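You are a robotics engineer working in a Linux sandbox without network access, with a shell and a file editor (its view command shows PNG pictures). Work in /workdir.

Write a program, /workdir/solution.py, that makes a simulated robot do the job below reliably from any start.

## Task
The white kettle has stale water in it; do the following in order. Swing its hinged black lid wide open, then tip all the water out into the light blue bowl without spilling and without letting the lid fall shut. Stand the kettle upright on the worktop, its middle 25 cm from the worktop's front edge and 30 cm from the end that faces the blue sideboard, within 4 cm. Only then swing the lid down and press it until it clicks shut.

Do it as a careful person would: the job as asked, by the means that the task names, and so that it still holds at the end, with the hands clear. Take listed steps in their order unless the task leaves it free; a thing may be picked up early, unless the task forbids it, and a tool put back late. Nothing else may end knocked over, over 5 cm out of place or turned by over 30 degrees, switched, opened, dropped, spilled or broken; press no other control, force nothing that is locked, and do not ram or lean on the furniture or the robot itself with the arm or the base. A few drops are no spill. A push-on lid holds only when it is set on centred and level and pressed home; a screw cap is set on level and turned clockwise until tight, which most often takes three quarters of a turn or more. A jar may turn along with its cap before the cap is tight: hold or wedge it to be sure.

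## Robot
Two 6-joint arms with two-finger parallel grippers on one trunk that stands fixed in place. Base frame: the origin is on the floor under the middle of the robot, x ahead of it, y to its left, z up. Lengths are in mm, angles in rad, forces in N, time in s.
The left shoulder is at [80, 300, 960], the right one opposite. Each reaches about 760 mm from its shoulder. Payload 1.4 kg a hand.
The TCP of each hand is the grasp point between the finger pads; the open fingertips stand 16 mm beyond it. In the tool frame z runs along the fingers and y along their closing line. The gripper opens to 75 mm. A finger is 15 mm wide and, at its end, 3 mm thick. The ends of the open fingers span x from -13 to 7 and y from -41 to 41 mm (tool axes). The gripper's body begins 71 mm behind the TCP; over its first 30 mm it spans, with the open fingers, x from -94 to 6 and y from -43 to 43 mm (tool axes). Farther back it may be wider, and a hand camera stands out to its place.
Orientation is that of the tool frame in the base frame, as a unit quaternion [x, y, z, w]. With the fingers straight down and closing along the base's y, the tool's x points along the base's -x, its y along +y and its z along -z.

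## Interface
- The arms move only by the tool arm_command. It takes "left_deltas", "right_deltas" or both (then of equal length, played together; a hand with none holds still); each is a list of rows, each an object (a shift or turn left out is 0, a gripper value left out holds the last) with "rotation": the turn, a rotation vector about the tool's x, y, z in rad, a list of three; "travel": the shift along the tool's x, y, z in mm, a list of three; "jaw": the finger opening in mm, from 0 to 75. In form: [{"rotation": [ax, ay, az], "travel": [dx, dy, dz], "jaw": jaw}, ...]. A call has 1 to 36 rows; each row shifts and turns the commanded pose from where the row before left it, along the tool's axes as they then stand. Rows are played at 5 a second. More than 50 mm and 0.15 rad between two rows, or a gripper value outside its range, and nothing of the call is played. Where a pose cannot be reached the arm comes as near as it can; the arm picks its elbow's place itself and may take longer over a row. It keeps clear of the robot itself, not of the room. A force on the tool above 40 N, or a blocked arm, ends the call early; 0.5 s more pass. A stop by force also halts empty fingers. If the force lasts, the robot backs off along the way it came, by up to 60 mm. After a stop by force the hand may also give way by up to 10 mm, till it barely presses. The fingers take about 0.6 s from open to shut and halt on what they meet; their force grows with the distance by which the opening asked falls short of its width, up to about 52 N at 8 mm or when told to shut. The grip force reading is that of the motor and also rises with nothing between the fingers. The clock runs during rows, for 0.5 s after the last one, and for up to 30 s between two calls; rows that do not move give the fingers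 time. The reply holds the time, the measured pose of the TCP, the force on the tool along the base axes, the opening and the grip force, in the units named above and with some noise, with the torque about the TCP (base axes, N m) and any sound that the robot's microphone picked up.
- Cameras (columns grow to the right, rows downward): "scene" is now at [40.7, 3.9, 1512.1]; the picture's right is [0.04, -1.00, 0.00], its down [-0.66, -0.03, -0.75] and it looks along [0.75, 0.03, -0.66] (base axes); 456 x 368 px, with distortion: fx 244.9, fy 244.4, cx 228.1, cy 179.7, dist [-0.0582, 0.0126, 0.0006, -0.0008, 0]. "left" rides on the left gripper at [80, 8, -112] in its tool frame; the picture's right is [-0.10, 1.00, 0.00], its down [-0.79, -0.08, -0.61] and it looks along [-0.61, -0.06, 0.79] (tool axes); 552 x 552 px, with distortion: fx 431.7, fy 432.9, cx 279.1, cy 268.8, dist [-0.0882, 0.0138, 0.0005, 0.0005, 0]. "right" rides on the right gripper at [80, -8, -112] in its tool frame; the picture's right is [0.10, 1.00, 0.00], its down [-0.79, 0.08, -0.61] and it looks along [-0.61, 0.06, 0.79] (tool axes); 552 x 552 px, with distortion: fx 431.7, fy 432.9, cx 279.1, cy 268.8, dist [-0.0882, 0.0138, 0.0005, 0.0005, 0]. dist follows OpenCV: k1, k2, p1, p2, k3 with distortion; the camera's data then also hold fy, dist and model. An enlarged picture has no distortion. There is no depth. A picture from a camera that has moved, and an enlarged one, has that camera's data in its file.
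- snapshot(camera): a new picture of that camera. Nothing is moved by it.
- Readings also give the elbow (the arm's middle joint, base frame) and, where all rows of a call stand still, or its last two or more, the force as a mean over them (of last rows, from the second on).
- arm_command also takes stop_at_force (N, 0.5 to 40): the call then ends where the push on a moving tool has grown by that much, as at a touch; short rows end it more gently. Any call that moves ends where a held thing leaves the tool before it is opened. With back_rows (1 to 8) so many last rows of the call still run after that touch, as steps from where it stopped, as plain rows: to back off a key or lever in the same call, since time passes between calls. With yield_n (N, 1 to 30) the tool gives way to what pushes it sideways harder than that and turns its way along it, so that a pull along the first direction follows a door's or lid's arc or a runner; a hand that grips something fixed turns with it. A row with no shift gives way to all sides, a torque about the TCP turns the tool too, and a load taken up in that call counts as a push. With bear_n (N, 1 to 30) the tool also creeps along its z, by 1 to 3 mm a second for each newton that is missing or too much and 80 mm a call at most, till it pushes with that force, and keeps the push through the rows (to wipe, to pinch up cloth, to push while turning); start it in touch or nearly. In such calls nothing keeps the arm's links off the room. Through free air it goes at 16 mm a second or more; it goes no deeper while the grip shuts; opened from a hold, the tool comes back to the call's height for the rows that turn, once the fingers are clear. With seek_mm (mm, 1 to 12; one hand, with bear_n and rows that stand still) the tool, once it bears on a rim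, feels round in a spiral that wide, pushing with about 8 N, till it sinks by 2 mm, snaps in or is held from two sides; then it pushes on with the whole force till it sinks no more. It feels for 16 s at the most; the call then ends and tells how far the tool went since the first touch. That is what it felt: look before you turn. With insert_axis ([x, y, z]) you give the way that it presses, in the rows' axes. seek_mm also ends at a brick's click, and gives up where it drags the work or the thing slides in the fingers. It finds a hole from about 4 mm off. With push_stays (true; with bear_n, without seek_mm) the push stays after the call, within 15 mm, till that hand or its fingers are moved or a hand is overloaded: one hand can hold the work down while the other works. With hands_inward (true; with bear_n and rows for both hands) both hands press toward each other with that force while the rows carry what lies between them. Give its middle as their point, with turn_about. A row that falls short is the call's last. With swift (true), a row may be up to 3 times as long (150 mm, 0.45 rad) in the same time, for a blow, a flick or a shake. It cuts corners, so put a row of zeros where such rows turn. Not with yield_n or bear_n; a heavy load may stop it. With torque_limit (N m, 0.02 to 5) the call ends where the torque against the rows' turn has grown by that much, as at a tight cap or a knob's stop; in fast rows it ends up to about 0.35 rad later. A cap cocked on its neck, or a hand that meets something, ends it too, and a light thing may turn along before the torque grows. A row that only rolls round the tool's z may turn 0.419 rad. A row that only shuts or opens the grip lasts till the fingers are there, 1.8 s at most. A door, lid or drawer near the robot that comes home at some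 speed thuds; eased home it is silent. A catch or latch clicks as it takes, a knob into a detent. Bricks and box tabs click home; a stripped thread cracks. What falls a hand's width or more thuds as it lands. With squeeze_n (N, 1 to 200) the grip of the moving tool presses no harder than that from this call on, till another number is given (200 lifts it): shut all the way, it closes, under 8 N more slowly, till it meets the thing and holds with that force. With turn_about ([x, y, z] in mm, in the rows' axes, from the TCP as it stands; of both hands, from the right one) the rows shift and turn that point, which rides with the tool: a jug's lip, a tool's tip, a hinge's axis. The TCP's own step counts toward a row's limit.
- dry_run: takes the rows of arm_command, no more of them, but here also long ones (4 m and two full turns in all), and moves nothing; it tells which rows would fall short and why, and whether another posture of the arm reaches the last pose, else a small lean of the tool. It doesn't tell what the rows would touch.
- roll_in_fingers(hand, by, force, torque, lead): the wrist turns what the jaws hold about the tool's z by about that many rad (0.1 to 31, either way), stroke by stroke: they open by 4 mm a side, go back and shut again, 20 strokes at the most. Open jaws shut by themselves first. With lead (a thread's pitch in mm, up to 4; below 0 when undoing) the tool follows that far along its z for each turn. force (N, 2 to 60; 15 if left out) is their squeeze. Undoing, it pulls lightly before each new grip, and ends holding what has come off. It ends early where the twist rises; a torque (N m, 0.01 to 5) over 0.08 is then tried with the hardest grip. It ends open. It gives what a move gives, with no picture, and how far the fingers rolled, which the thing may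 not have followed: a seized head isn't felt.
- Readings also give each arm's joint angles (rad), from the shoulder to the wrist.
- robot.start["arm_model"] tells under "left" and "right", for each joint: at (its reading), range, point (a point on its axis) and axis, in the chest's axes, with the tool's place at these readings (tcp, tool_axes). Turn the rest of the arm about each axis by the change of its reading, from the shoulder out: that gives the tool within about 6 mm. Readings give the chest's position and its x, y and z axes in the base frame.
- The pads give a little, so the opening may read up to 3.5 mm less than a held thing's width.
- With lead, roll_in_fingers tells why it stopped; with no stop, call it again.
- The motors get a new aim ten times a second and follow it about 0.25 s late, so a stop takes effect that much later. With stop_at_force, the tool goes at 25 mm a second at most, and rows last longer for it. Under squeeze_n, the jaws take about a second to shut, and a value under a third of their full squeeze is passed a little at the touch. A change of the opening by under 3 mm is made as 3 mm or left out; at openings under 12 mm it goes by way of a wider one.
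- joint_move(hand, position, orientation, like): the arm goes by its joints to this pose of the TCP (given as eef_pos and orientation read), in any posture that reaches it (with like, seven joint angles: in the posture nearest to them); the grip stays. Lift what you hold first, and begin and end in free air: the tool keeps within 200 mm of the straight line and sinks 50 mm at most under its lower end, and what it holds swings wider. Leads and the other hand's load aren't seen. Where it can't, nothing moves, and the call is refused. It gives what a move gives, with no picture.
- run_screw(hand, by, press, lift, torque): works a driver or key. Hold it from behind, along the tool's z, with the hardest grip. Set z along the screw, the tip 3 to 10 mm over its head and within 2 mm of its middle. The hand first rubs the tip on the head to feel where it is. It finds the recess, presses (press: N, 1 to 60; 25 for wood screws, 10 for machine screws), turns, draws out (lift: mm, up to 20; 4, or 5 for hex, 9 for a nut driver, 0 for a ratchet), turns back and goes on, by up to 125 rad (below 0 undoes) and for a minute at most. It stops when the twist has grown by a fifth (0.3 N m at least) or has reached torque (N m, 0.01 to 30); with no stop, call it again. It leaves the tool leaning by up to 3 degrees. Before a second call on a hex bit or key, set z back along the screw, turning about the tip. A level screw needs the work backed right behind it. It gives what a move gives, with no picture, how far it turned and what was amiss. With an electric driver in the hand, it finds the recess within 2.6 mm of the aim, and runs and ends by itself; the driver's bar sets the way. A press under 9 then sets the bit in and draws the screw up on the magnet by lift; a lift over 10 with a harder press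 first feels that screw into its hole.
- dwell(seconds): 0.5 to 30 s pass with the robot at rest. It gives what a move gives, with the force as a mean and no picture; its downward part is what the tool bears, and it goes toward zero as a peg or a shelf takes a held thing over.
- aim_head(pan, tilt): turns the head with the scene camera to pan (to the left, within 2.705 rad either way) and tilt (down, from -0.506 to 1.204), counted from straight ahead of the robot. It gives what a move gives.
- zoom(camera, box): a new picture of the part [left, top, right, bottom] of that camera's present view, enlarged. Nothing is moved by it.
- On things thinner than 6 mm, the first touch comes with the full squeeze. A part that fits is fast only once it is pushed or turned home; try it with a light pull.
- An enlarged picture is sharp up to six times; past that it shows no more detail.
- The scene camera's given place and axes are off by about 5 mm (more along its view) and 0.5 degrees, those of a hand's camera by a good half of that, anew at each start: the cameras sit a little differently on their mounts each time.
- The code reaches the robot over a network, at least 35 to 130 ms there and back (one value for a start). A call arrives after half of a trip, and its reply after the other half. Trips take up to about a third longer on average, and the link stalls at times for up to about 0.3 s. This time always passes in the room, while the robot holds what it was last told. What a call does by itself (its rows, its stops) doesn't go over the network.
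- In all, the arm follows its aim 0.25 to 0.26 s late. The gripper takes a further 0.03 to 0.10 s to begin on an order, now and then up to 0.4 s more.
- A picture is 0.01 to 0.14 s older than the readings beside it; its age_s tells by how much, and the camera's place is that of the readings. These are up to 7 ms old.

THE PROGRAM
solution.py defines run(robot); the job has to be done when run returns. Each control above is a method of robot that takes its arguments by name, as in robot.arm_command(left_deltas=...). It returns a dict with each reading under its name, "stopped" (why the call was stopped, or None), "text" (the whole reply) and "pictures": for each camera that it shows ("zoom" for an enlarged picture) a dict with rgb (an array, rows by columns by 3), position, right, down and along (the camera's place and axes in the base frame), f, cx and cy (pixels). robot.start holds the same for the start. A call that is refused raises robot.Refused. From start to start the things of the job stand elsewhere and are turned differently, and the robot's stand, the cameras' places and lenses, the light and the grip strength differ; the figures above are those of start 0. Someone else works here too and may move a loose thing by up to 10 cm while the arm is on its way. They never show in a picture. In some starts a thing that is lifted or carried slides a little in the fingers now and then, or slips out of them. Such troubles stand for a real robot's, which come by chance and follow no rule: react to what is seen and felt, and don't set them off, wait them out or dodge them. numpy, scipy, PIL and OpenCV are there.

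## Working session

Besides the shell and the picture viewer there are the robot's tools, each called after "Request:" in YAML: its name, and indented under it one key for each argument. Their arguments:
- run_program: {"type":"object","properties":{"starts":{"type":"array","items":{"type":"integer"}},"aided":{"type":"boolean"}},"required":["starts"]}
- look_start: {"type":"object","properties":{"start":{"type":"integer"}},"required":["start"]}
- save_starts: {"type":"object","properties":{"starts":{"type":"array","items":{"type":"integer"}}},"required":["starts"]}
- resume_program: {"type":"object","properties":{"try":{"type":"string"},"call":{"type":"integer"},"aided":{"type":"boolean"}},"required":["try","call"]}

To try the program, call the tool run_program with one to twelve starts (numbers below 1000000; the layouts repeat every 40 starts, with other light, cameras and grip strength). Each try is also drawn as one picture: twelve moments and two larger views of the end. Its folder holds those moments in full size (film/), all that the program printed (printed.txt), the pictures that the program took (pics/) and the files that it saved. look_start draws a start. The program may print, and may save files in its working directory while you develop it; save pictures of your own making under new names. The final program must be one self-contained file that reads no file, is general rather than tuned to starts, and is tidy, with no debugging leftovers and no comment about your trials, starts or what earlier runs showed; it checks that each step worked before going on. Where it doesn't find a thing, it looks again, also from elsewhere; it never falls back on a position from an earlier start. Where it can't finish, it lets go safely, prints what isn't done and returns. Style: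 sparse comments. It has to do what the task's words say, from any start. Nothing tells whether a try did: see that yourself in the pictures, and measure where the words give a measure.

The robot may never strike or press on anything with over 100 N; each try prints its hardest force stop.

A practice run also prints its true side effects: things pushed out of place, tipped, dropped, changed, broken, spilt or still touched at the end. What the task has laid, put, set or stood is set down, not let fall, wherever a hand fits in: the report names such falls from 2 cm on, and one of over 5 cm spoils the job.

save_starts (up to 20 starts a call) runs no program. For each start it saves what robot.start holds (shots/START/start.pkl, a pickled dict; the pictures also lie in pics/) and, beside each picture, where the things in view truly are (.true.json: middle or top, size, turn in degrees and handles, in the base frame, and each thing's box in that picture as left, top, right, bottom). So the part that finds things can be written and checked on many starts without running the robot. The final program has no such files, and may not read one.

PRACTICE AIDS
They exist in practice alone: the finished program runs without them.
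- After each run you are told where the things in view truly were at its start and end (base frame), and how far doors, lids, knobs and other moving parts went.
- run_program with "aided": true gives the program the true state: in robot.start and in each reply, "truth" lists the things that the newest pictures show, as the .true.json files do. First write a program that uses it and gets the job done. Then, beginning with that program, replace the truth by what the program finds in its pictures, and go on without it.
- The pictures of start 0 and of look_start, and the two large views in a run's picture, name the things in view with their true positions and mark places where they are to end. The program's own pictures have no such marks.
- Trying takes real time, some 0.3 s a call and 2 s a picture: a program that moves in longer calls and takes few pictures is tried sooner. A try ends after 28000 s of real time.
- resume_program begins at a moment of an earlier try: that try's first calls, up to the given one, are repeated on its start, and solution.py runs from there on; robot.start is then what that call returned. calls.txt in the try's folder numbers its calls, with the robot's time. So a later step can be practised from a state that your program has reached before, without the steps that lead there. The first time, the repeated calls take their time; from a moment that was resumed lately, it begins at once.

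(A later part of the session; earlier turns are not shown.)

```bash
cd /workdir && cat src/b_model.py && cat src/c_vis.py
```

```text
# ---------------------------------------------------------------- the things

TOP = 910.0
SLAB = 30.0
BOWL = np.array([[45, 0], [66, 17], [80, 40], [88, 65], [90, 82.0]])
BODY = np.array([[78, 0], [78, 30], [61.5, 196.0]])
HINGE = np.array([58.0, 0, 199])
KNOB = np.array([-16.0, 0, 222])
LIP = np.array([-81.0, 0, 196])
SWITCH = np.array([52.0, -97, 22])
BAR = np.array([121.5, 0, 140])
WEIGHT_AT = np.array([8.0, 0, 75])
MIDDLE = np.array([14.0, 0, 0])
OPEN = 82 * DEG
THICK = 23.0  # of the handle, and of the knob


def rounded(points, step, blur):
    points = np.asarray(points, float)
    s = np.r_[0, np.cumsum(np.linalg.norm(np.diff(points, axis=0), axis=1))]
    t = np.linspace(0, s[-1], int(s[-1] / step) + 2)
    return gaussian_filter1d(np.column_stack([np.interp(t, s, c) for c in points.T]), blur / step, axis=0, mode="nearest")


def revolved(profile, n=73):
    return profile[:, None, :1] * level(np.linspace(0, 2 * np.pi, n)) + profile[:, None, 1:] * Z


def with_normals(grid):
    return grid, unit(np.cross(np.gradient(grid, axis=1), np.gradient(grid, axis=0)))


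def black_parts():
    a = np.linspace(0, 2 * np.pi, 25)[:, None]
    across = np.cross(Y, unit(np.gradient(HANDLE, axis=0)))
    handle = HANDLE[:, None] + 11.4 * (np.cos(a) * across[:, None] + np.sin(a) * Y)
    dome = [[58.8 * u, 208.9 - 7.5 * u * u] for u in np.linspace(1, 0.01, 8)]
    lid = revolved(rounded([[53, 195], [58.8, 195]] + dome, 1.5, 1.2))
    lid[..., 0] = np.maximum(lid[..., 0], -42.1 + 0.02 * lid[..., 0])
    knob = revolved(rounded([[4.6, 207], [4.6, 216], [11.2, 219.5], [11.2, 225.5], [0.1, 227.5]], 0.7, 1.5), 25)
    ring = revolved(rounded([[73, 0], [78, 0], [78, 15.3]], 1.5, 1))
    return {"handle": with_normals(handle), "lid": with_normals(lid),
            "knob": with_normals(knob + KNOB * X), "ring": with_normals(ring)}


HANDLE = rounded([[52, 0, 176], [120.9, 0, 181.7], [128.1, 0, 45.8], [66, 0, 35]], 1, 21)
HANDLE = HANDLE[np.linspace(0, len(HANDLE) - 1, 49).astype(int)]
PARTS = black_parts()
BOWL_SHELL = with_normals(revolved(rounded(BOWL, 2, 5)))
KETTLE_BALLS = np.vstack(
    [np.c_[revolved(np.array([[64, 14], [60, 60], [56, 105], [51, 150], [48, 184]]), 13)[:, 1:].reshape(-1, 3), np.full(60, 15)],
     np.c_[HANDLE[12:40:4], np.full(7, 13)], [[*SWITCH, 20], [*LIP + 6 * X, 8], [50, 0, 262, 55]]])


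def standing(x, y, yaw):
    return pose(rot(Z, yaw), (x, y, TOP))


def swing(angle):
    R = rot(Y, angle)
    return pose(R, HINGE - R @ HINGE)


def depth_in(pts, lid):
    """Rough signed distances of points in the kettle's frame from its body, its handle and its lid."""
    x, y, z = np.moveaxis(pts, -1, 0)
    body = np.maximum(np.hypot(x, y) - np.interp(z, BODY[:, 1], BODY[:, 0]), np.maximum(-z, z - 196))
    path = HANDLE[[0, 10, 14, 18, 31, 35, 39, 48], ::2]
    d, ab = pts[..., None, ::2] - path[:-1], np.diff(path, axis=0)
    t = np.clip((d * ab).sum(-1) / (ab * ab).sum(-1), 0, 1)
    handle = np.hypot(np.linalg.norm(d - t[..., None] * ab, axis=-1).min(-1), y) - 11.3
    x, y, z = np.moveaxis(move(swing(-lid), pts), -1, 0)
    r, k = np.hypot(x, y), np.hypot(x - KNOB[0], y)
    plate = np.max([r - 58.8, -43 - x, 195 - z, z - 208.9 + 5.5 * np.minimum(r / 59, 1) ** 2], axis=0)
    knob = np.minimum(np.maximum(k - 11, abs(z - 222) - 4), np.maximum(k - 5, abs(z - 212) - 8))
    return body, handle, np.minimum(plate, knob)


def contour(part, eye):
    """Points and outward normals where a surface turns away from the eye."""
    P, N = part
    facing = (N * (P - eye)).sum(-1)
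    pts, normals = [], []
    for a, b in ((np.s_[:-1], np.s_[1:]), (np.s_[:, :-1], np.s_[:, 1:])):
        hit = facing[a] * facing[b] < 0
        w = (facing[a][hit] / (facing[a][hit] - facing[b][hit]))[:, None]
        pts.append(P[a][hit] * (1 - w) + P[b][hit] * w)
        normals.append(N[a][hit] * (1 - w) + N[b][hit] * w)
    pts, normals = np.vstack(pts), np.vstack(normals)
    keep = np.unique(np.round(pts / 3), axis=0, return_index=True)[1]
    return pts[keep], unit(normals[keep])


def outline(K, lid, eye):
    """The visible outline of the kettle's black parts in its frame: points, normals, tangents, names."""
    eye = move(np.linalg.inv(K), eye)
    pts, normals, names = [], [], []
    for name, part in PARTS.items():
        S = swing(lid if name in ("lid", "knob") else 0)
        p, n = contour(part, move(np.linalg.inv(S), eye))
        pts.append(move(S, p))
        normals.append(n @ S[:3, :3].T)
        names += [name] * len(p)
    out = level(np.arange(72) * 5 * DEG)
    seam = out * 78 + 15.3 * Z
    seam = seam[(out * unit(eye - seam)).sum(1) > 0.3]
    pts, normals = np.vstack(pts + [seam]), np.vstack(normals + [np.tile(Z, (len(seam), 1))])
    names = np.array(names + ["seam"] * len(seam))
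    ray, steps = unit(eye - pts), np.arange(-200, 200, 4.0)
    body, handle, plate = depth_in((pts + 2 * normals)[:, None] + ray[:, None] * steps[:, None], lid)
    hit = np.minimum(body, np.minimum(handle, plate)) < -0.3
    nearest = len(steps) - 1 - np.argmax(hit[:, ::-1], axis=1)
    on_white = (body[np.arange(len(pts)), nearest] < -0.3) | (names == "seam")
    seen = (~hit.any(1) | on_white & (steps[nearest] < 6)) & (depth_in(pts, lid)[0] > -1.5)
    tangents = unit(np.cross(normals, np.where((names == "seam")[:, None], pts * [1, 1, 0], ray)))
    return pts[seen], normals[seen], tangents[seen], names[seen]


# ---------------------------------------------------------------- seeing

def project(pic, pts):
    d = pts - np.asarray(pic["position"])
    depth = np.maximum(d @ pic["along"], 1.0)
    x, y = d @ pic["right"] / depth, d @ pic["down"] / depth
    if pic.get("dist") is not None:
        k1, k2, p1, p2, k3 = pic["dist"]
        r2 = x * x + y * y
        g = 1 + r2 * (k1 + r2 * (k2 + r2 * k3))
        x, y = x * g + 2 * p1 * x * y + p2 * (r2 + 2 * x * x), y * g + p1 * (r2 + 2 * y * y) + 2 * p2 * x * y
    return np.stack([pic["f"] * x + pic["cx"], pic.get("fy", pic["f"]) * y + pic["cy"]], -1)


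def sample(image, uv):
    return map_coordinates(image, [uv[..., 1], uv[..., 0]], order=1, cval=np.nan)


def masked(pic, image):
    return np.where(pic["hidden"], np.nan, image) if "hidden" in pic else image


def blurred(pic):
    return cv2.GaussianBlur(pic["rgb"].astype(np.float32), (0, 0), 0.8)


def lightness(pic):
    return masked(pic, np.log(blurred(pic).max(2) + 25))


def hide(pic, centres, radii):
    """Marks what these balls cover in the picture as not to be used."""
    mask = pic.get("hidden", np.zeros(pic["rgb"].shape[:2], bool)).astype(np.uint8)
    depths = (centres - pic["position"]) @ pic["along"]
    for (u, v), radius, depth in zip(project(pic, centres), radii, depths):
        if depth > 100 and max(abs(u), abs(v)) < 5000:
            cv2.circle(mask, (int(u), int(v)), int(pic["f"] * radius / depth), 1, -1)
    pic["hidden"] = mask > 0


def hide_fingers(pic, tool, opening):
    mask = np.zeros(pic["rgb"].shape[:2], np.uint8)
    finger = np.array([[x, opening / 2 + y, z] for z, back, out in ((16, -6, 3), (-10, -16, 11), (-62, -45, 28))
                       for x in (back, 7) for y in (0, out)])
    body = np.array(list(itertools.product((-94, 7), (-70, 70), (-68, -110))))
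    for corners in (finger, finger * [1, -1, 1], body):
        uv = np.clip(project(pic, move(tool, corners)), -2000, 2000)
        cv2.fillConvexPoly(mask, cv2.convexHull(uv.astype(np.int32)), 1)
    pic["hidden"] = cv2.dilate(mask, np.ones((17, 17), np.uint8)) > 0


def mean_seen(values, axis=-1):
    """Mean in which unseen samples count for a little less than nothing was found there."""
    seen = np.isfinite(values)
    return np.nansum(values, axis) / (0.7 * seen.sum(axis) + 0.3 * seen.shape[axis])


def flat_grid(xs, ys):
    return np.stack(np.meshgrid(xs, ys, [TOP], indexing="ij"), -1).reshape(-1, 3)


def find_worktop(pic):
    """The frame of the worktop's front corner by the sideboard (x to the back, y off its end), or None."""
    light, eye = lightness(pic), np.asarray(pic["position"])

    def drop(pts, outward):
        step = sample(light, project(pic, pts - 4 * outward)) - sample(light, project(pic, pts + 4 * outward))
        return np.tanh(step / 0.15)

    along = np.arange(-350, 330, 6.0)[:, None]
    xs, slants = np.arange(330, 640, 1.0), np.arange(-8, 8.1, 0.5) * DEG
    scores = []
    for slant in slants:
        back = level(slant)
        edge = xs[:, None, None] * X + along * np.cross(Z, back) + TOP * Z
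        scores.append(mean_seen(drop(edge, -back) + drop(edge - SLAB * Z, -back)))
    i, j = np.unravel_index(np.argmax(scores), np.shape(scores))
    front = pose(rot(Z, slants[i]), (xs[j], 0, TOP))
    ys = np.arange(200, 700, 1.0)
    edge = move(front, ys[:, None, None] * Y + np.arange(10, 330, 5.0)[:, None] * X)
    inside = sample(light, project(pic, edge - 8 * front[:3, 1]))
    plain = abs(inside - np.nanmedian(sample(light, project(pic, move(front, flat_grid(range(10, 200, 10), range(-150, 250, 10)) - TOP * Z))))) < 0.45
    beyond = sample(light, project(pic, edge - 4 * front[:3, 1])) - sample(light, project(pic, edge + 4 * front[:3, 1]))
    ends = mean_seen(np.tanh(beyond / 0.4) * plain)
    info = (scores[i][j], ends.max())
    return front @ pose(p=ys[np.argmax(ends)] * Y), info


def blueness(pic):
    """Near 1 on the bowl's light blue, near 0 on everything else."""
    rgb = blurred(pic) + 4
    grey = rgb[rgb.min(2) > np.percentile(rgb.min(2), 55)]
    r, g, b = np.moveaxis(np.log(rgb / np.median(grey, axis=0)), -1, 0)
    blue = np.clip((b - r) / 0.3, 0, 1)
    return masked(pic, blue * np.clip(((g - r) / np.maximum(b - r, 0.1) - 0.4) / 0.15, 0, 1) * np.clip((g + 1.0) / 0.3, 0, 1))


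def bowl_outline(place, eye):
    out = level(np.arange(72) * 5 * DEG)
    rim = BOWL[-1, 0] * out + BOWL[-1, 1] * Z
    far = (out * unit(eye - place - rim)).sum(1) < 0.1
    pts, normals = contour(BOWL_SHELL, eye - place)
    return np.vstack([rim[far], pts]), np.vstack([out[far], normals])


def find_bowl(pic, places):
    """The best of the places for the bowl, refined, and how well it fits (0 to 1)."""
    blue, eye = blueness(pic), np.asarray(pic["position"])
    disc = revolved(np.array([[20, 82], [50, 82], [75, 82.0]]), 17).reshape(-1, 3)
    place = places[np.argmax(mean_seen(sample(blue, project(pic, places[:, None] + disc))))]
    for reach, step, band in ((36, 4, 8), (6, 1, 3)):
        pts, normals = bowl_outline(place, eye)
        offsets = np.arange(-reach, reach + 1, step)
        near = flat_grid(place[0] + offsets, place[1] + offsets)
        inner, outer = (sample(blue, project(pic, near[:, None] + pts + s * band * normals)) for s in (-1, 1))
        scores = mean_seen(inner - outer)
        place = near[np.argmax(scores)]
    return place, scores.max()


def kettle_spots(pic, places, count=3):
    """The places that look most like a white body between a dark top and a dark foot."""
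    light = lightness(pic)
    light = np.clip((light - np.nanpercentile(light, 75) + 0.55) / 0.35, -1, 1)
    toward = np.arctan2(*(np.asarray(pic["position"]) - places).T[1::-1])[:, None]

    def shade(radius, height, spread):
        pts = places[:, None] + radius * level(toward + np.linspace(-spread, spread, 11)) + height * Z
        return mean_seen(sample(light, project(pic, pts)))

    white = shade(66, 160, 1) + shade(71, 100, 1) + shade(77, 45, 1) + shade(98, 0, 1)
    scores = white / 2 - shade(42, 200, 2.8) - shade(20, 200, 2.8) - shade(78, 7, 1)
    spots = []
    for _ in range(count):
        spots.append(places[np.argmax(scores)])
        scores[np.linalg.norm(places - spots[-1], axis=1) < 60] = -9
    return spots


def contrast(image, pic, pts, normals, offsets, band):
    inner, outer = (sample(image, project(pic, offsets[:, None] + pts + s * band * normals)) for s in (-1, 1))
    return mean_seen(np.clip(outer - inner, -0.5, 0.5))


def guess_kettle(pic, spot):
    """Coarse poses and lid angles for a kettle near the spot, the likeliest first."""
    image, guesses = lightness(pic), []
    offsets = flat_grid(range(-20, 21, 4), range(-20, 21, 4)) - TOP * Z
    for yaw, lid in itertools.product(np.arange(24) * 15 * DEG, (0, OPEN)):
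        K = standing(*spot[:2], yaw)
        pts, normals, _, _ = outline(K, lid, pic["position"])
        scores = contrast(image, pic, move(K, pts), normals @ K[:3, :3].T, offsets, 5) * len(pts) ** 0.3
        guesses.append((scores.max(), shifted(K, offsets[np.argmax(scores)]), lid))
    return [guess[1:] for guess in sorted(guesses, key=lambda guess: -guess[0])]


def find_edges(image, uv, n, reach):
    """The offset along n of the best dark-to-light edge at each point, and its strength."""
    s = np.arange(-reach - 2, reach + 2.1, 0.5)
    v = sample(image, uv[:, None] + n[:, None] * s[:, None])
    s, rows = s[3:-3], np.arange(len(uv))
    rise = np.nan_to_num(v[:, 6:] - v[:, :-6])
    best = np.argmax(np.minimum(rise, 0.5 + 0.3 * rise) * (1 - 0.4 * (s / reach) ** 2), axis=1)
    slope = np.nan_to_num(np.exp(v[:, 5:-1]) - np.exp(v[:, 1:-5]))
    near = abs(np.arange(len(s)) - best[:, None]) <= 3
    peak = np.clip(np.argmax(np.where(near, slope, -1), axis=1), 1, len(s) - 2)
    a, b, c = (slope[rows, peak + i] for i in (-1, 0, 1))
    return s[peak] + 0.5 * np.clip(0.5 * (a - c) / np.minimum(a - 2 * b + c, -1e-6), -1, 1), rise[rows, best]


def fit_kettle(pic, K0, lid0, spread, about, search=0):
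    """Refines pose and lid angle on the picture's edges; also gives the share of the outline found.

    spread tells how far off the guess may be: in shift, in turn about the given point, in lid angle.
    search is how many pixels the whole outline may be off in the picture.
    """
    image, spread, x = lightness(pic), np.asarray(spread, float), np.zeros(7)

    def placed(y):
        R = rot(y[3:6] * spread[3:6], 1)
        return pose(R, about - R @ about + y[:3] * spread[:3]) @ K0, lid0 + y[6] * spread[6]

    for reach in (12, 8, 5, 3, 3):
        K, lid = placed(x)
        pts, normals, tangents, names = outline(K, lid, pic["position"])
        uv = project(pic, move(K, pts))
        n = unit((project(pic, move(K, pts + tangents)) - uv)[:, ::-1] * [1, -1])
        n *= np.sign(((project(pic, move(K, pts + normals)) - uv) * n).sum(1, keepdims=True))
        offset = np.zeros(2)
        if search and reach == 12:
            g = np.arange(-search, search + 1, 3.0)
            grid = np.stack(np.meshgrid(g, g), -1).reshape(-1, 1, 2)
            rise = sample(image, uv + grid + 4 * n) - sample(image, uv + grid - 4 * n)
            offset = grid[np.argmax(np.clip(np.nan_to_num(rise), -0.6, 0.6).sum(1)), 0]
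        d, strength = find_edges(image, uv + offset, n, reach)
        target, weight = uv + offset + n * d[:, None], np.clip((strength - 0.12) / 0.3, 0, 1)
        hinged = np.isin(names, ("lid", "knob"))[:, None]

        def misses(y):
            T, angle = placed(y)
            return ((project(pic, move(T, np.where(hinged, move(swing(angle - lid), pts), pts))) - target) * n).sum(1)

        for i in range(6):
            r = misses(x)
            J = np.column_stack([(misses(x + e * 1e-3) - r) / 1e-3 for e in np.eye(7)])
            w = weight / (1 + (r / (reach / 4 + (np.linalg.norm(offset) + reach) / 4 ** i)) ** 2) ** 2 / 9
            x = x - np.linalg.solve(J.T @ (J * w[:, None]) + np.eye(7), J.T @ (w * r) + x)
    found = ((abs(misses(x)) < 2) & (weight > 0.3)).sum()
    return *placed(x), found / (np.isfinite(sample(image, uv)).sum() + 10)
```

```bash
cd /workdir && cat src/d_plan.py && cat /tmp/t2.py && cat dev/lib.py
```

```text
# ---------------------------------------------------------------- planning

BACK = 350.0  # farther from the front edge than this, other things stand on the worktop
STAND_OFFS = (125, 65)
HIGH = 125.0  # the kettle's foot passes over the bowl at this height
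LOW = 30.0
TILTS = np.array([20, 45, 65, 80, 92, 110]) * DEG
LIP_HEIGHTS = np.array([216, 104, 60, 36, 25, 22])


def knob_grasp(azimuth, down):
    R = pointing(azimuth, down)
    return pose(R, KNOB + Z - 3 * R[:, 2])


def handle_grasp(azimuth, down=3 * DEG):
    R = pointing(azimuth, down)
    return pose(R, BAR + 14 * R[:, 2])


def weight_in(grasp):
    return move(np.linalg.inv(grasp), WEIGHT_AT)


LID_GRASPS = [(hand, knob_grasp((90 + askew) * DEG, down * DEG), abs(askew) / 200 + 0.2 * (hand == "right"))
              for hand in SIDE for askew in (0, -12, 12, 24) for down in (2, 8)]
POUR_GRASP = handle_grasp(110 * DEG)
CARRY_GRASPS = [(hand, handle_grasp(side * (90 + askew) * DEG), askew / 100 + 0.2 * (side < 0))
                for hand in SIDE for side in (1, -1) for askew in (0, 15, 30)]


def pulled_in(hand, K, grasp, height):
    """The kettle raised by a height and drawn toward the robot as far as the reach there asks."""
    options = np.array([shifted(K, height * Z - d * X) for d in range(0, 150, 10)])
    return options[np.argmax(np.minimum(inverse(hand, options @ grasp)[0][:, 2], FORE_BEND + 0.65))]


def pouring(bowl, heading, lean, aside, tilt):
    """The kettle tipped toward a heading, its handle leaning to the robot, its lip over the bowl."""
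    ahead = level(heading)
    near = np.cross(Z, ahead)
    R = rot(near, tilt) @ rot(Z, heading - lean - np.pi)
    lip = bowl + (BOWL[-1, 1] + np.interp(tilt, TILTS, LIP_HEIGHTS)) * Z - 20 * ahead + aside * near
    return pose(R, lip - R @ LIP)


class Scene:
    """What was last seen, and what can be done there. Marks are 1 for easy and 0 for not possible."""

    def __init__(self, corner, bowl, kettle, lid):
        self.corner, self.bowl, self.kettle, self.lid = corner, bowl, kettle, lid
        self.goal = move(corner, 250 * X - 300 * Y)

    def room(self, centres, radii, lifted=True):
        """A mark for how well these balls keep off the bowl, the worktop and the things at its back."""
        x, y, z = np.moveaxis(move(np.linalg.inv(self.corner), centres), -1, 0)
        out = np.linalg.norm((centres - self.bowl)[..., :2], axis=-1) - np.interp(z, BOWL[:, 1], BOWL[:, 0])
        over = z - BOWL[-1, 1]
        free = np.where(out > 0, np.hypot(out, np.maximum(over, 0)), over)
        if lifted:
            free = np.minimum(free, np.max([z, -x, y], axis=0))
        behind = np.maximum(BACK - x, z - 300) - radii
        return np.minimum((free - radii - 3) / 25, np.maximum(0.6 + behind / 60, 0.2 + behind / 500)).min(-1)

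    def arm_mark(self, hand, T, load_at=None):
        return np.minimum(comfort(hand, T, load_at), self.room(*arm_balls(hand, T)))

    def stand_mark(self, K):
        x, y, _ = np.moveaxis((np.linalg.inv(self.corner) @ K)[..., :3, 3], -1, 0)
        return np.minimum(self.room(move(K, KETTLE_BALLS[:, :3]), KETTLE_BALLS[:, 3], False), (np.minimum(x, -y) - 40) / 50)

    def grasp_mark(self, hand, T, load_at=None):
        return np.min([self.arm_mark(hand, T, load_at)] + [self.arm_mark(hand, backed(T, d)) for d in STAND_OFFS], axis=0)

    def lid_marks(self, K):
        return np.array([np.min([self.grasp_mark(hand, K @ swing(a) @ grasp) for a in (0, OPEN)]
                                + [comfort(hand, K @ swing(OPEN / 2) @ grasp)], axis=0).clip(max=1) - fuss
                         for hand, grasp, fuss in LID_GRASPS])

    def lift_mark(self, hand, K, grasp):
        return np.minimum(self.grasp_mark(hand, K @ grasp, weight_in(grasp)),
                          comfort(hand, shifted(K, LOW * Z) @ grasp, weight_in(grasp)))

    def ready_mark(self, K):
        """How well the lid can be opened and the kettle be taken up for pouring."""
        mark = self.lift_mark("right", K, POUR_GRASP)
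        return mark if self.lid > OPEN / 2 else np.minimum(mark, self.lid_marks(K).max(0))

    def stands(self, around, span, step):
        offsets = np.arange(-span, span + 1, step)
        return np.array([standing(around[0] + dx, around[1] + dy, yaw * DEG)
                         for dx in offsets for dy in offsets for yaw in range(-150, -39, 10)])

    def ready_stands(self):
        stands = self.stands(self.kettle[:3, 3], 150, 30)
        way = np.linalg.norm(stands[:, :3, 3] - self.kettle[:3, 3], axis=1)
        return stands, np.minimum(self.ready_mark(stands), self.stand_mark(stands)).clip(max=1) - way / 300

    def goal_stands(self):
        """Poses at the goal, or a little off it, marked by how well the lid can be shut there."""
        stands = self.stands(self.goal, 12, 6)
        way = np.linalg.norm(stands[:, :3, 3] - self.goal, axis=1)
        stands = stands @ pose(p=-MIDDLE)
        return stands, np.minimum(self.lid_marks(stands).max(0), self.stand_mark(stands)), way / 40

    def off_goal(self):
        return np.linalg.norm((move(self.kettle, MIDDLE) - self.goal)[:2])

    def plan_carry(self, stands, marks, costs=0):
        """The hand, the grasp and the one of the stands that go best together, with their mark."""
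        plans = []
        for hand, grasp, fuss in CARRY_GRASPS:
            start = self.lift_mark(hand, self.kettle, grasp)
            if start > 0:
                both = np.minimum(np.minimum(marks, self.lift_mark(hand, stands, grasp)), min(start, 1))
                turn = abs(wrap(np.arctan2(stands[:, 1, 0], stands[:, 0, 0]) - yaw_of(self.kettle)))
                scores = both - costs - fuss - turn / 20 - 9 * (both < 0)
                plans.append((scores.max(), hand, grasp, stands[np.argmax(scores)]))
        if not plans or max(plan[0] for plan in plans) < -5:
            raise Setback("no hand can carry the kettle from where it stands")
        return max(plans, key=lambda plan: plan[0])[1:]

    def plan_set_down(self, grasp):
        """Where the right hand stands the kettle: at the goal, or where the left can take it on."""
        stands, marks, costs = self.goal_stands()
        direct = np.minimum(marks, self.lift_mark("right", stands, grasp)).clip(max=1)
        if direct.max() > 0.25:
            return stands[np.argmax(direct - costs - 9 * (direct < 0.25))]
        stands = self.stands(self.goal - 60 * X, 120, 20)
        onward = np.max([self.lift_mark("left", stands, g).clip(max=1) - fuss for hand, g, fuss in CARRY_GRASPS[:3]], axis=0)
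        marks = np.min([onward, self.lift_mark("right", stands, grasp), self.stand_mark(stands)], axis=0)
        return stands[np.argmax(marks - np.linalg.norm(stands[:, :3, 3] - self.goal, axis=1) / 400)]

    def plan_twist(self):
        """The hand, its grasp on the knob and the kettle's poses for one stroke toward a ready stand."""
        stands, marks = self.ready_stands()
        K, target = self.kettle, stands[np.argmax(marks)]
        way, short = (target - K)[:3, 3], wrap(yaw_of(target) - yaw_of(K))
        u, routes = np.linspace(0, 1, 49), []
        for turn in (short, short - np.copysign(2 * np.pi, short)):
            # The kettle slides without tipping only while it also turns, so a long way asks for a wiggle.
            yaws = turn * u + max(np.linalg.norm(way) / 40 - abs(turn), 0) / 4 * np.sin(2 * np.pi * u)
            gone = np.r_[0, np.cumsum(abs(np.diff(yaws)) + 1e-6)]
            route = np.array([standing(*(K[:3, 3] + way * g / gone[-1])[:2], yaw_of(K) + a) for g, a in zip(gone, yaws)])
            marks = self.stand_mark(route)
            routes.append((min(marks.min(), 0.6) - abs(turn) / 8, route))
        route = max(routes, key=lambda r: r[0])[1]
        strokes = []
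        for hand, azimuth, down in itertools.product(SIDE, range(-130, 131, 10), (2, 8)):
            grasp = knob_grasp(azimuth * DEG, down * DEG)
            marks = np.minimum.accumulate(self.grasp_mark(hand, route @ grasp)).clip(max=1)
            scores = np.where(marks > 0.1, u + 0.4 * (u == 1) + 0.3 * marks + down / 200 - 0.1 * (hand == "right"), -1)
            strokes.append((scores[3:].max(), hand, grasp, route[:np.argmax(scores[3:]) + 4]))
        best = max(strokes, key=lambda stroke: stroke[0])
        if best[0] < 0:
            raise Setback("the kettle's knob is out of reach")
        return best[1:]

    def plan_pour(self, grasp):
        """Heading, lean and offset for pouring with this grasp, the last tilt, and their mark."""
        options = np.array(list(itertools.product(np.arange(40, 126, 7.5) * DEG, np.arange(0, 46, 5) * DEG,
                                                  (0, 22, 33, 42), np.array([109, 105]) * DEG)))
        K = np.array([[pouring(self.bowl, *option[:3], tilt) for tilt in (TILTS[0], TILTS[2], option[3])]
                      for option in options])
        marks = np.minimum(self.arm_mark("right", K @ grasp, weight_in(grasp)).min(1), 0.8)
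        room = self.room(move(K, KETTLE_BALLS[:, :3]), KETTLE_BALLS[:, 3]).min(1).clip(max=0.7)
        costs = options[:, 1] / (50 * DEG) + (options[:, 2] / 75) ** 2 + (110 * DEG - options[:, 3]) / (30 * DEG)
        best = np.argmax(marks + 0.5 * room - costs - 3 * (marks < 0.1))
        return options[best], marks[best]

    def plan_travel(self, hand, A, B):
        """Stages for an empty hand from one pose to another, clear of the kettle and all else."""
        def mark(start, end):
            T = samples(by_joints(hand, start, end))[1:]
            centres, radii = arm_balls(hand, T)
            off = np.min(depth_in(move(np.linalg.inv(self.kettle), centres), self.lid), axis=0) - radii
            return min(off.min() / 45, self.room(centres, radii).min(), 1)

        far = max(A, B, key=lambda T: T[0, 3])
        vias = [shifted(backed(far, d), h * Z) for d in (30, 90) for h in (0, 70, 140)]
        routes = [(mark(A, B) + 0.1, [B])]
        routes += [(min(mark(A, via), mark(via, B)), [via, B]) for via in vias if comfort(hand, via) > 0.2]
        return max(routes, key=lambda route: route[0])[1]


exec(open('/workdir/dev/lib.py').read())
L=pickle.load(open('/workdir/dev/layouts.pkl','rb'))
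fix={2:450,3:450,8:450,20:450,25:450,28:450,31:450,33:450,36:450,38:400}
def show(K): return f"({K[0,3]:.0f},{K[1,3]:.0f},{yaw_of(K)/DEG:.0f})"
for s,l in L.items():
    W=pose(p=(430 if l['W'][0,3]<455 else 480, fix.get(s,round((l['W'][1,3]-5)/50)*50),TOP))
    sc=Scene(W,np.r_[l['B'][:2],TOP],l['K'],0.0); t0=time.time(); out=f"{s} K{show(sc.kettle)} B{l['B'][:2]} goal{sc.goal[:2]} |"
    for i in range(5):
        m=sc.ready_mark(sc.kettle)
        if m>0.35: break
        h,g,route=sc.plan_twist(); sc.kettle=route[-1]; out+=f" {h[0]}{len(route)}->{show(sc.kettle)} c{sc.stand_mark(route).min():.1f}"
    out+=f" ready {m:.1f} lid#{np.argmax(sc.lid_marks(sc.kettle))} |"; sc.lid=OPEN
    o,m=sc.plan_pour(POUR_GRASP); out+=f" pour {o[0]/DEG:.0f} {o[1]/DEG:.0f} {o[2]:.0f} {o[3]/DEG:.0f} m{m:.2f} |"
    sc.kettle=sc.plan_set_down(POUR_GRASP); out+=f" down {show(sc.kettle)} off {sc.off_goal():.0f} m{sc.lift_mark('right',sc.kettle,POUR_GRASP):.1f}"
    if sc.off_goal()>22:
        h,g,K=sc.plan_carry(*sc.goal_stands()); sc.kettle=K; out+=f" {h} {show(K)} off {sc.off_goal():.0f} m{sc.lift_mark(h,K,g):.1f}"
    print(out,f"lid {sc.lid_marks(sc.kettle).max():.1f} t{time.time()-t0:.1f}")
import pickle,sys,json,glob,os
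for f in sorted(glob.glob('/workdir/src/[a-y]_*.py')): exec(compile(open(f).read(),f,'exec'))
np.set_printoptions(precision=3,suppress=True,linewidth=200)
def sheet(ims,cols,w=456,out='/workdir/view/a.png'):
    ims=[cv2.resize(i,(w,int(i.shape[0]*w/i.shape[1])),interpolation=cv2.INTER_AREA if i.shape[1]>w else cv2.INTER_CUBIC) for i in ims]
    while len(ims)%cols: ims.append(ims[0]*0)
    rows=[]
    for r in range(len(ims)//cols):
        g=ims[r*cols:r*cols+cols]; h=max(i.shape[0] for i in g)
        rows.append(np.hstack([np.pad(i,((0,h-i.shape[0]),(0,0),(0,0))) for i in g]))
    cv2.imwrite(out,np.vstack(rows))
def trueK(tr):
    tr=tr if isinstance(tr,dict) else {t['name']:t for t in tr}
    k=tr['kettle']; l=tr['kettle lid']
    if k['tilt']==0 and k['centre'][2]<1010:
        R=rot(Z,np.radians(k['yaw'])); c=(np.array(k['centre'])-28*R[:,0]+np.array(l['pivot'])-58*R[:,0])/2; c[2]=910
        return pose(R,c)
    A=np.array([[28,0,98.],[58,0,199],[58,100,199],[121.7,0,113]]); B=np.array([k['centre'],l['pivot'],np.array(l['pivot'])+100*unit(np.array(l['axis'])),k['handles'][0]],float)
    R=Rotation.align_vectors(B-B.mean(0),A-A.mean(0))[0].as_matrix()
    return pose(R,B.mean(0)-R@A.mean(0))
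def canvas(pic,sc=2,tag=''):
    im=(255*(pic['rgb'][:,:,::-1]/255.)**0.7).astype(np.uint8)
    if 'hidden' in pic: im[pic['hidden'],2]=np.minimum(255,im[pic['hidden'],2].astype(int)+60)
    im=cv2.resize(im,None,fx=sc,fy=sc,interpolation=cv2.INTER_CUBIC); cv2.putText(im,str(tag),(5,25),0,.4*sc,(0,0,255),2); return im
def dots(im,pic,pts,col=(0,255,0)):
    sc=im.shape[1]/pic['rgb'].shape[1]
    for u,v in project(pic,pts):
        if abs(u)<2000 and abs(v)<2000: cv2.circle(im,(int(((u+.5)*sc-.5)*8),int(((v+.5)*sc-.5)*8)),10,col,-1,cv2.LINE_AA,3)
    return im
def draw(im,pic,K,lid,col=(0,255,0)):
    return dots(im,pic,move(K,np.vstack([outline(K,lid,pic['position'])[0],[LIP]])),col)
def readT(r,h): return pose(Rotation.from_quat(r[h+'_orientation']).as_matrix(),r[h+'_eef_pos'])
def shots():
    for s in range(40):
        if not os.path.exists(f'/workdir/shots/{s}/start.pkl'): continue
        t=json.load(open(f'/workdir/shots/{s}/pics/000_scene.true.json'))
        if isinstance(t,dict): t=t.get('things',t)
        yield s,pickle.load(open(f'/workdir/shots/{s}/start.pkl','rb')),{x['name']:x for x in t}
```

```bash
cd /workdir && cat dev/mot2.py dev/exp8.py dev/exp9.py dev/exp10.py dev/exp7.py; cat /tmp/t1.py; ls runs
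```

```text
import pickle, time
np.set_printoptions(precision=3, suppress=True, linewidth=200)
STIFF = np.array([57, 160, 65, 21, 20, 17.])
def aim(az, down, roll=0.0):
    return rot([0,0,1], np.radians(az)) @ rot([0,1,0], np.radians(90+down)) @ rot([0,0,1], np.radians(roll))
def blend(A,B,u):
    rv = Rot.from_matrix(A[:3,:3].T@B[:3,:3]).as_rotvec()
    return pose(A[:3,:3]@Rot.from_rotvec(rv*u).as_matrix(), A[:3,3]+(B[:3,3]-A[:3,3])*u)
def ease(n): 
    u=np.arange(1,n+1)/n
    return u*u*(3-2*u)
def gap(A,B): return np.linalg.norm(B[:3,3]-A[:3,3]), Rot.from_matrix(A[:3,:3].T@B[:3,:3]).magnitude()
def line(A, B, step=20, turn=0.1):
    d,a=gap(A,B); n=int(max(1,np.ceil(1.5*d/step),np.ceil(1.5*a/turn)))
    return [blend(A,B,u) for u in ease(n)]
def jline(hand, A, B, step=0.07):
    qa, qb = inverse(hand, A)[0], inverse(hand, B)[0]
    n = int(max(1, np.ceil(1.5*np.abs(qb-qa).max()/step)))
    return [forward(hand, qa+(qb-qa)*u) for u in ease(n)]
def at(K,p): return K[:3,:3]@np.asarray(p,float)+K[:3,3]
def back(T,d): return pose(T[:3,:3],T[:3,3]-d*T[:3,2])
def up(T,d): return pose(T[:3,:3],T[:3,3]+[0,0,d])
def sag(hand,q,com):
    T=forward(hand,q); F=np.array([0,0,-1.0])
    return jacobian(hand,q).T@np.r_[F,np.cross(T[:3,:3]@com/1000,F)]/STIFF
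class Bot:
    def __init__(s, robot):
        s.robot=robot; s.r=robot.start; s.log=[]; s.moves=[]; s.truth={t['name']:t for t in robot.start.get('truth',[])}
        s.C={h:s.T(h) for h in SIDE}; s.D=dict(s.C); s.w={h:0.0 for h in SIDE}; s.com=np.zeros(3); s.bias={h:np.zeros(6) for h in SIDE}
    def T(s,h): return read_pose(s.r,h)
    def q(s,h): return np.delete(s.r[h+'_joint angles'],2)
    def note(s,r):
        for t in r.get('truth',[]): s.truth[t['name']]=t
    def cmd(s,h,D,w,bias):
        q=inverse(h,D)[0]
        return forward(h,q-(w*sag(h,q,s.com) if w else 0)+bias)
    def play(s,h,path,jaw=None,tag='',w=None,bias=None,ramp=0,**kw):
        n=len(path); w=s.w[h] if w is None else w; bias=s.bias[h] if bias is None else bias
        cs=[s.cmd(h,D,s.w[h]+(w-s.w[h])*u,s.bias[h]+(bias-s.bias[h])*u) for D,u in zip(path,ease(n))]
        if ramp:
            m=min(n,6)
            cs=[up(c,-ramp*np.clip((i+1-(n-m))/m,0,1)) for i,c in enumerate(cs)]+[up(cs[-1],-ramp*(1-u)) for u in (0.3,0.7,1)]
        s.w[h]=w; s.bias[h]=bias; s.D[h]=path[-1]
        P=s.C[h]; rows=[]
        for Q0 in cs:
            d,a=gap(P,Q0); k=int(max(np.ceil(d/48),np.ceil(a/0.145),1)); P0=P
            for j in range(1,k+1):
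                Q=blend(P0,Q0,j/k)
                X=np.linalg.inv(P)@Q; P=Q
                row={"travel":X[:3,3].tolist(),"rotation":Rot.from_matrix(X[:3,:3]).as_rotvec().tolist()}
                if jaw is not None: row['jaw']=jaw
                rows.append(row)
        s.C[h]=P
        if len(rows)>36: print('  (split)',len(rows))
        for i in range(0,len(rows),36):
            s.r=s.robot.arm_command(**{h+'_deltas':rows[i:i+36]},**kw); s.note(s.r)
            if s.r['stopped']: s.C[h]=s.T(h); break
        s.report(h,tag)
        return s.r
    def report(s,h,tag):
        M=s.T(h); P=s.D[h]; qc=inverse(h,s.C[h])[0]
        s.moves.append(dict(tag=tag,h=h,C=s.C[h],D=P,M=M,q=s.q(h),qc=qc,com=s.com.copy(),w=s.w[h],F=s.r[h+'_force'],Mo=s.r[h+'_moment'],truth=dict(s.truth)))
        extra=[l for l in s.r['text'].split('\n') if not l.startswith(('left_','right_','chest','head','clock','left joints','right joints'))]
        print(f"{tag} t={s.r['clock']} {h[0]} p={M[:3,3].round(0)} err={(M[:3,3]-P[:3,3]).round(1)} rerr={np.degrees(Rot.from_matrix(M[:3,:3]@P[:3,:3].T).as_rotvec()).round(1)} dq={s.q(h)-qc} F={s.r[h+'_force']} w={s.r[h+'_gripper_width']}", s.r['stopped'] or '', *extra)
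    def jm(s,h,T):
        s.r=s.robot.joint_move(hand=h,position=T[:3,3].tolist(),orientation=Rot.from_matrix(T[:3,:3]).as_quat().tolist()); s.C[h]=s.D[h]=T
        s.report(h,'jm')
    def snap(s,cam,tag=''):
        r=s.robot.snapshot(camera=cam); s.note(r); s.log.append(dict(tag=tag,cam=cam,pic=r['pictures'][cam],r={k:v for k,v in s.r.items() if k!='pictures'},truth=dict(s.truth)))
        if cam=='scene': s.sc=r['pictures'][cam]
        return r['pictures'][cam]
    def zoom(s,c,w,tag=''):
        sc=s.robot.start['pictures']['scene'] if not hasattr(s,'sc') else s.sc
        cx,cy=project(sc,c)[0]; h=sc['f']*w/np.linalg.norm(np.array(c)-sc['position'])
        r=s.robot.zoom(camera="scene", box=[max(0,cx-h*1.24),max(0,cy-h),min(455,cx+h*1.24),min(367,cy+h)]); s.note(r)
        s.log.append(dict(tag=tag,cam='zoom',pic=r['pictures']['zoom'],r={k:v for k,v in s.r.items() if k!='pictures'},truth=dict(s.truth))); return r['pictures']['zoom']
    def save(s): pickle.dump(s.log,open('log.pkl','wb')); pickle.dump(s.moves,open('moves.pkl','wb'))
    def K(s):
        tr=s.truth; l=np.array(tr['kettle lid']['pivot']); k=np.array(tr['kettle']['centre'])
        R=rot([0,0,1],np.radians(tr['kettle']['yaw'])); c=(k-28*R[:,0]+l-58*R[:,0])/2; c[2]=910
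        return pose(R,c)
    def ready(s,h):
        sg=-SIDE[h]
        A=s.T(h); B=pose(aim(0,60),[300,300*sg,1050]); C=pose(aim(0,20),[370,300*sg,1150])
        s.play(h,line(A,B,45,.14)+line(B,C,45,.14),tag='ready')
def align(b,h,K,G,lid=0.0,stand=(110,50),jaw=75):
    for i,d in enumerate(stand):
        P=back(K@G,d)
        b.play(h,jline(h,b.D[h],P) if i==0 else line(b.D[h],P,15),jaw=jaw if i else 75,tag='go')
        pic=b.snap(h,f'{h}{d}')
        K,_,info=fit_kettle(pic,K,lid,[8,8,8,.05,.05,.05,1e-4] if i==0 else [4,4,4,.02,.02,.02,1e-4],b.T(h)[:3,3],shift=45 if i==0 else 12)
        print('  fit',info['x'][:3],np.degrees(info['x'][3:6]),info['parts'],round(info['rms'],2))
    return K
def tell(b):
    t=b.truth; print('  TRUTH lid',t['kettle lid']['now'],'kettle',t['kettle']['centre'],t['kettle']['yaw'],t['kettle']['tilt'], {k:v for k,v in t['kettle'].items() if k not in('name','centre','size','yaw','tilt','foot_top_z','handles')}, [k for k in t if 'water' in k])
def pour_pose(bowl,d_az,gamma,th,short=25,clear=35):
    d=np.array([np.cos(np.radians(d_az)),np.sin(np.radians(d_az)),0])
    R=rot(np.cross([0,0,1],d),np.radians(th))@rot([0,0,1],np.radians(d_az-gamma-180))
    a=np.linspace(0,2*np.pi,40); ring=np.c_[np.cos(a),np.sin(a),0*a]
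    rim=np.r_[bowl[:2],992]+90*ring; foot=ring*80
    for z in np.arange(992+clear,1300,1.):
        K=pose(R,np.r_[bowl[:2],z]-d*short-R@LIP)
        if depth_in(move(np.linalg.inv(K),rim),0)[0].min()>clear and move(K,foot)[:,2].min()>TOP+clear: return K
def run(robot):
    b=Bot(robot); b.snap('scene'); K=b.K(); h='right'
    G=pose(aim(120,12),np.array([121.5,0,140])+aim(120,12)@[0,0,4])
    T0=b.T(h); b.com=move(np.linalg.inv(G),np.array([8,0,70.]))
    K=T0@np.linalg.inv(G); print(K)
    K=pose(rot([0,0,1],np.arctan2(K[1,0],K[0,0])),K[:3,3]); G=np.linalg.inv(K)@T0
    b.play(h,line(T0,up(T0,40),5),w=10.5,tag='lift'); b.zoom(at(K,[0,0,160]),220,'lift'); tell(b)
    b.play(h,line(b.D[h],up(T0,130),12),tag='lift2'); b.zoom(at(K,[0,0,260]),220,'lift'); tell(b)
    bowl=np.array(b.truth['bowl']['centre'])
    P=pour_pose(bowl,100,25,20); P[2,3]=max(P[2,3],1050)
    b.play(h,line(b.D[h],P@G,25,0.06),tag='carry',ramp=15); b.zoom(bowl+[0,0,130],260,'carry'); tell(b)
    for t0,t1 in ((20,40),(40,55),(55,65),(65,75),(75,85),(85,95),(95,105),(105,112)):
        path=[pour_pose(bowl,100,25,t0+(t1-t0)*u)@G for u in ease(12)]
        if t0==20: path=line(b.D[h],path[-1],12,.05)
        b.play(h,path,tag=f'tilt{t1}',ramp=15,bias=b.bias[h]+0.6*(inverse(h,b.D[h])[0]-b.q(h))); b.zoom(bowl+[0,0,130],260,f'{t1}'); tell(b)
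        if b.r['stopped']: break
    print(b.truth)
    b.save()
def run(robot):
    b=Bot(robot); K=b.K(); h='left'
    b.ready('left')
    yaw=np.degrees(np.arctan2(K[1,0],K[0,0])); bearing=np.degrees(np.arctan2(K[1,3]-300,K[0,3]-60))
    rel=bearing+45-yaw
    R=aim(rel,10); G=pose(R,KNOB-R@[0,0,3])
    K=align(b,h,K,G,jaw=45)
    b.play(h,line(b.D[h],K@G,12),tag='in')
    b.snap(h,'at'); tell(b)
    b.play(h,[b.D[h]],jaw=0,tag='shut',squeeze_n=200)
    b.snap(h,'shut'); tell(b)
    def Kat(u): return pose(rot([0,0,1],np.radians(-90*u))@K[:3,:3],K[:3,3]+np.array([-20,-45,0])*u)
    for u0,u1 in ((0,.15),(.15,.5),(.5,1)):
        b.play(h,[Kat(u0+(u1-u0)*u)@G for u in ease(int(6+24*(u1-u0)))],tag=f'twist{u1}')
        b.zoom(at(K,[0,0,160]),200,f'{u1}'); tell(b); print('  want',at(Kat(u1),[28,0,0]),yaw-90*u1)
    b.snap(h,'end')
    b.play(h,[b.D[h]],jaw=50,tag='release')
    b.play(h,line(b.D[h],back(b.D[h],100)),tag='out')
    b.snap(h,'out'); b.zoom(at(K,[0,0,160]),200); tell(b)
    b.save()
def run(robot):
    b=Bot(robot); b.snap('scene'); K=b.K(); h='left'
    b.jm(h,pose(aim(0,20),[370,300,1150]))
    lid=np.radians(82)
    R=aim(90,3); G=pose(R,KNOB+[0,0,1]-R@[0,0,5])
    K=align(b,h,K,swing(lid)@G,lid,jaw=40)
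    b.play(h,line(b.D[h],K@swing(lid)@G,12),tag='in')
    b.snap(h,'at'); tell(b)
    b.play(h,[b.D[h]],jaw=0,tag='shut',squeeze_n=25)
    b.snap(h,'shut'); tell(b)
    for a0,a1 in ((82,60),(60,10),(10,0)):
        b.play(h,[K@swing(np.radians(a0+(a1-a0)*u))@G for u in ease(12)],tag=f'close{a1}')
        b.zoom(at(K,[0,0,160]),200,f'{a1}'); tell(b)
    b.com=np.zeros(3)
    for w in (2,4,6,8,11,14,18):
        b.play(h,[b.D[h]]*6,w=-w,tag=f'press{w}'); b.zoom(at(K,[0,0,180]),120,f'{w}'); tell(b)
        if 'click' in b.r['text'] or b.r['stopped']: break
    print(b.r['text']); print({k:v for k,v in b.r.items() if k not in('text','truth')})
    b.play(h,[b.D[h]]*6,w=0,tag='relax'); tell(b)
    b.play(h,[b.D[h]],jaw=45,tag='release')
    b.play(h,line(b.D[h],back(b.D[h],100)),tag='out')
    b.snap(h,'out'); b.zoom(at(K,[0,0,180]),120); tell(b)
    b.save()
def run(robot):
    b=Bot(robot); h='right'
    b.r=robot.dwell(seconds=0.5)
    C=b.T(h); C0=C.copy()
    def step(tag,*legs,**kw):
        nonlocal C
        rows=[];P=C
        for d,roll,n in legs:
            A=P
            for i in range(1,n+1):
                Q=pose(A[:3,:3]@rot([0,0,1],roll*i/n),A[:3,3]+np.array(d)*i/n)
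                D=np.linalg.inv(P)@Q;P=Q
                rows.append({"travel":D[:3,3].tolist(),"rotation":Rot.from_matrix(D[:3,:3]).as_rotvec().tolist()})
        C=P; M0=b.T(h)
        b.r=robot.arm_command(right_deltas=rows,**kw); M=b.T(h)
        print(tag,'mv',(M[:3,3]-M0[:3,3]).round(0),'e',(M[:3,3]-C[:3,3]).round(0),'F',b.r[h+'_force'],'BLOCKED' if b.r['stopped'] else '')
        if b.r['stopped']: jm(HI)
    def jm(T):
        nonlocal C
        C=T; b.r=robot.joint_move(hand=h,position=T[:3,3].tolist(),orientation=Rot.from_matrix(T[:3,:3]).as_quat().tolist())
        print('  jm',(b.T(h)[:3,3]-C[:3,3]).round(0),b.r[h+'_force'],b.r['stopped'])
    HI=pose(rot([-0.5,0.87,0],-0.3)@C0[:3,:3],C0[:3,3]+[-60,-60,270])
    jm(HI)
    Z=lambda z,n=3:([0,0,z],0,n)
    step('d60u25',Z(-60,6),Z(25))
    step('d25u25',Z(-25),Z(25))
    step('d15u15',Z(-15),Z(15))
    step('side,u',([0,-40,-20],0,8),Z(20))
    step('roll,u',([0,0,-20],0.2,8),Z(20))
    step('roll,u',([0,0,-20],-0.2,8),Z(20))
    step('d30u10',Z(-30),Z(10))
    step('u40d5',Z(40),Z(-5))
    step('u40d20',Z(40),Z(-20))
    step('far',([0,-150,0],0,10))
    step('far',([0,150,0],0,10))
    lo=HI.copy(); lo[2,3]-=50
    jm(HI); jm(lo)
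    step('still',Z(0))
    step('u2',Z(2))
    step('u10',Z(10))
exec(open('/workdir/dev/lib.py').read())
ims=[]; out={}
for s,st,tr in shots():
    pic=dict(st['pictures']['scene'])
    for h in SIDE:
        c,r=arm_balls(h,readT(st,h)); hide(pic,c,r+8)
    t0=time.time(); W,info=find_worktop(pic); t1=time.time()
    places=flat_grid(np.arange(480,900,8.),np.arange(-500,420,8.))
    B,sb=find_bowl(pic,places); t2=time.time()
    spots=kettle_spots(pic,places); t3=time.time()
    K0=trueK(tr); g=guess_kettle(pic,spots[0]); t4=time.time()
    out[s]=dict(K=K0,B=tr['bowl']['centre'],W=W)
    print(s,'W',W[:2,3].round(),round(yaw_of(W)/DEG,1),np.round(info,2),'B',(B-tr['bowl']['centre'])[:2].round(),round(sb,2),'spot',(spots[0]-K0[:3,3])[:2].round(),'guess',[((k[:2,3]-K0[:2,3]).round().tolist(),round(wrap(yaw_of(k)-yaw_of(K0))/DEG),round(l,1)) for k,l in g[:2]],np.round(np.diff([t0,t1,t2,t3,t4]),1))
    if s in (0,2,18,27):
        im=canvas(pic,2,s); draw(im,pic,*g[0]); dots(im,pic,B+bowl_outline(B,np.array(pic['position']))[0],(0,0,255)); dots(im,pic,move(W,np.r_[np.arange(0,600,20)[:,None]*X,np.arange(-700,0,20)[:,None]*Y]),(255,0,255)); ims.append(im)
sheet(ims,2,912); pickle.dump(out,open('/workdir/dev/layouts.pkl','wb'))
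003_start1
004_start1
005_start11
005_start14
005_start18
005_start5
006_start21
007_start21
008_start21
009_start21
010_start21
011_start21
012_start21
013_start21
014_start0
014_start17
015_start21
```

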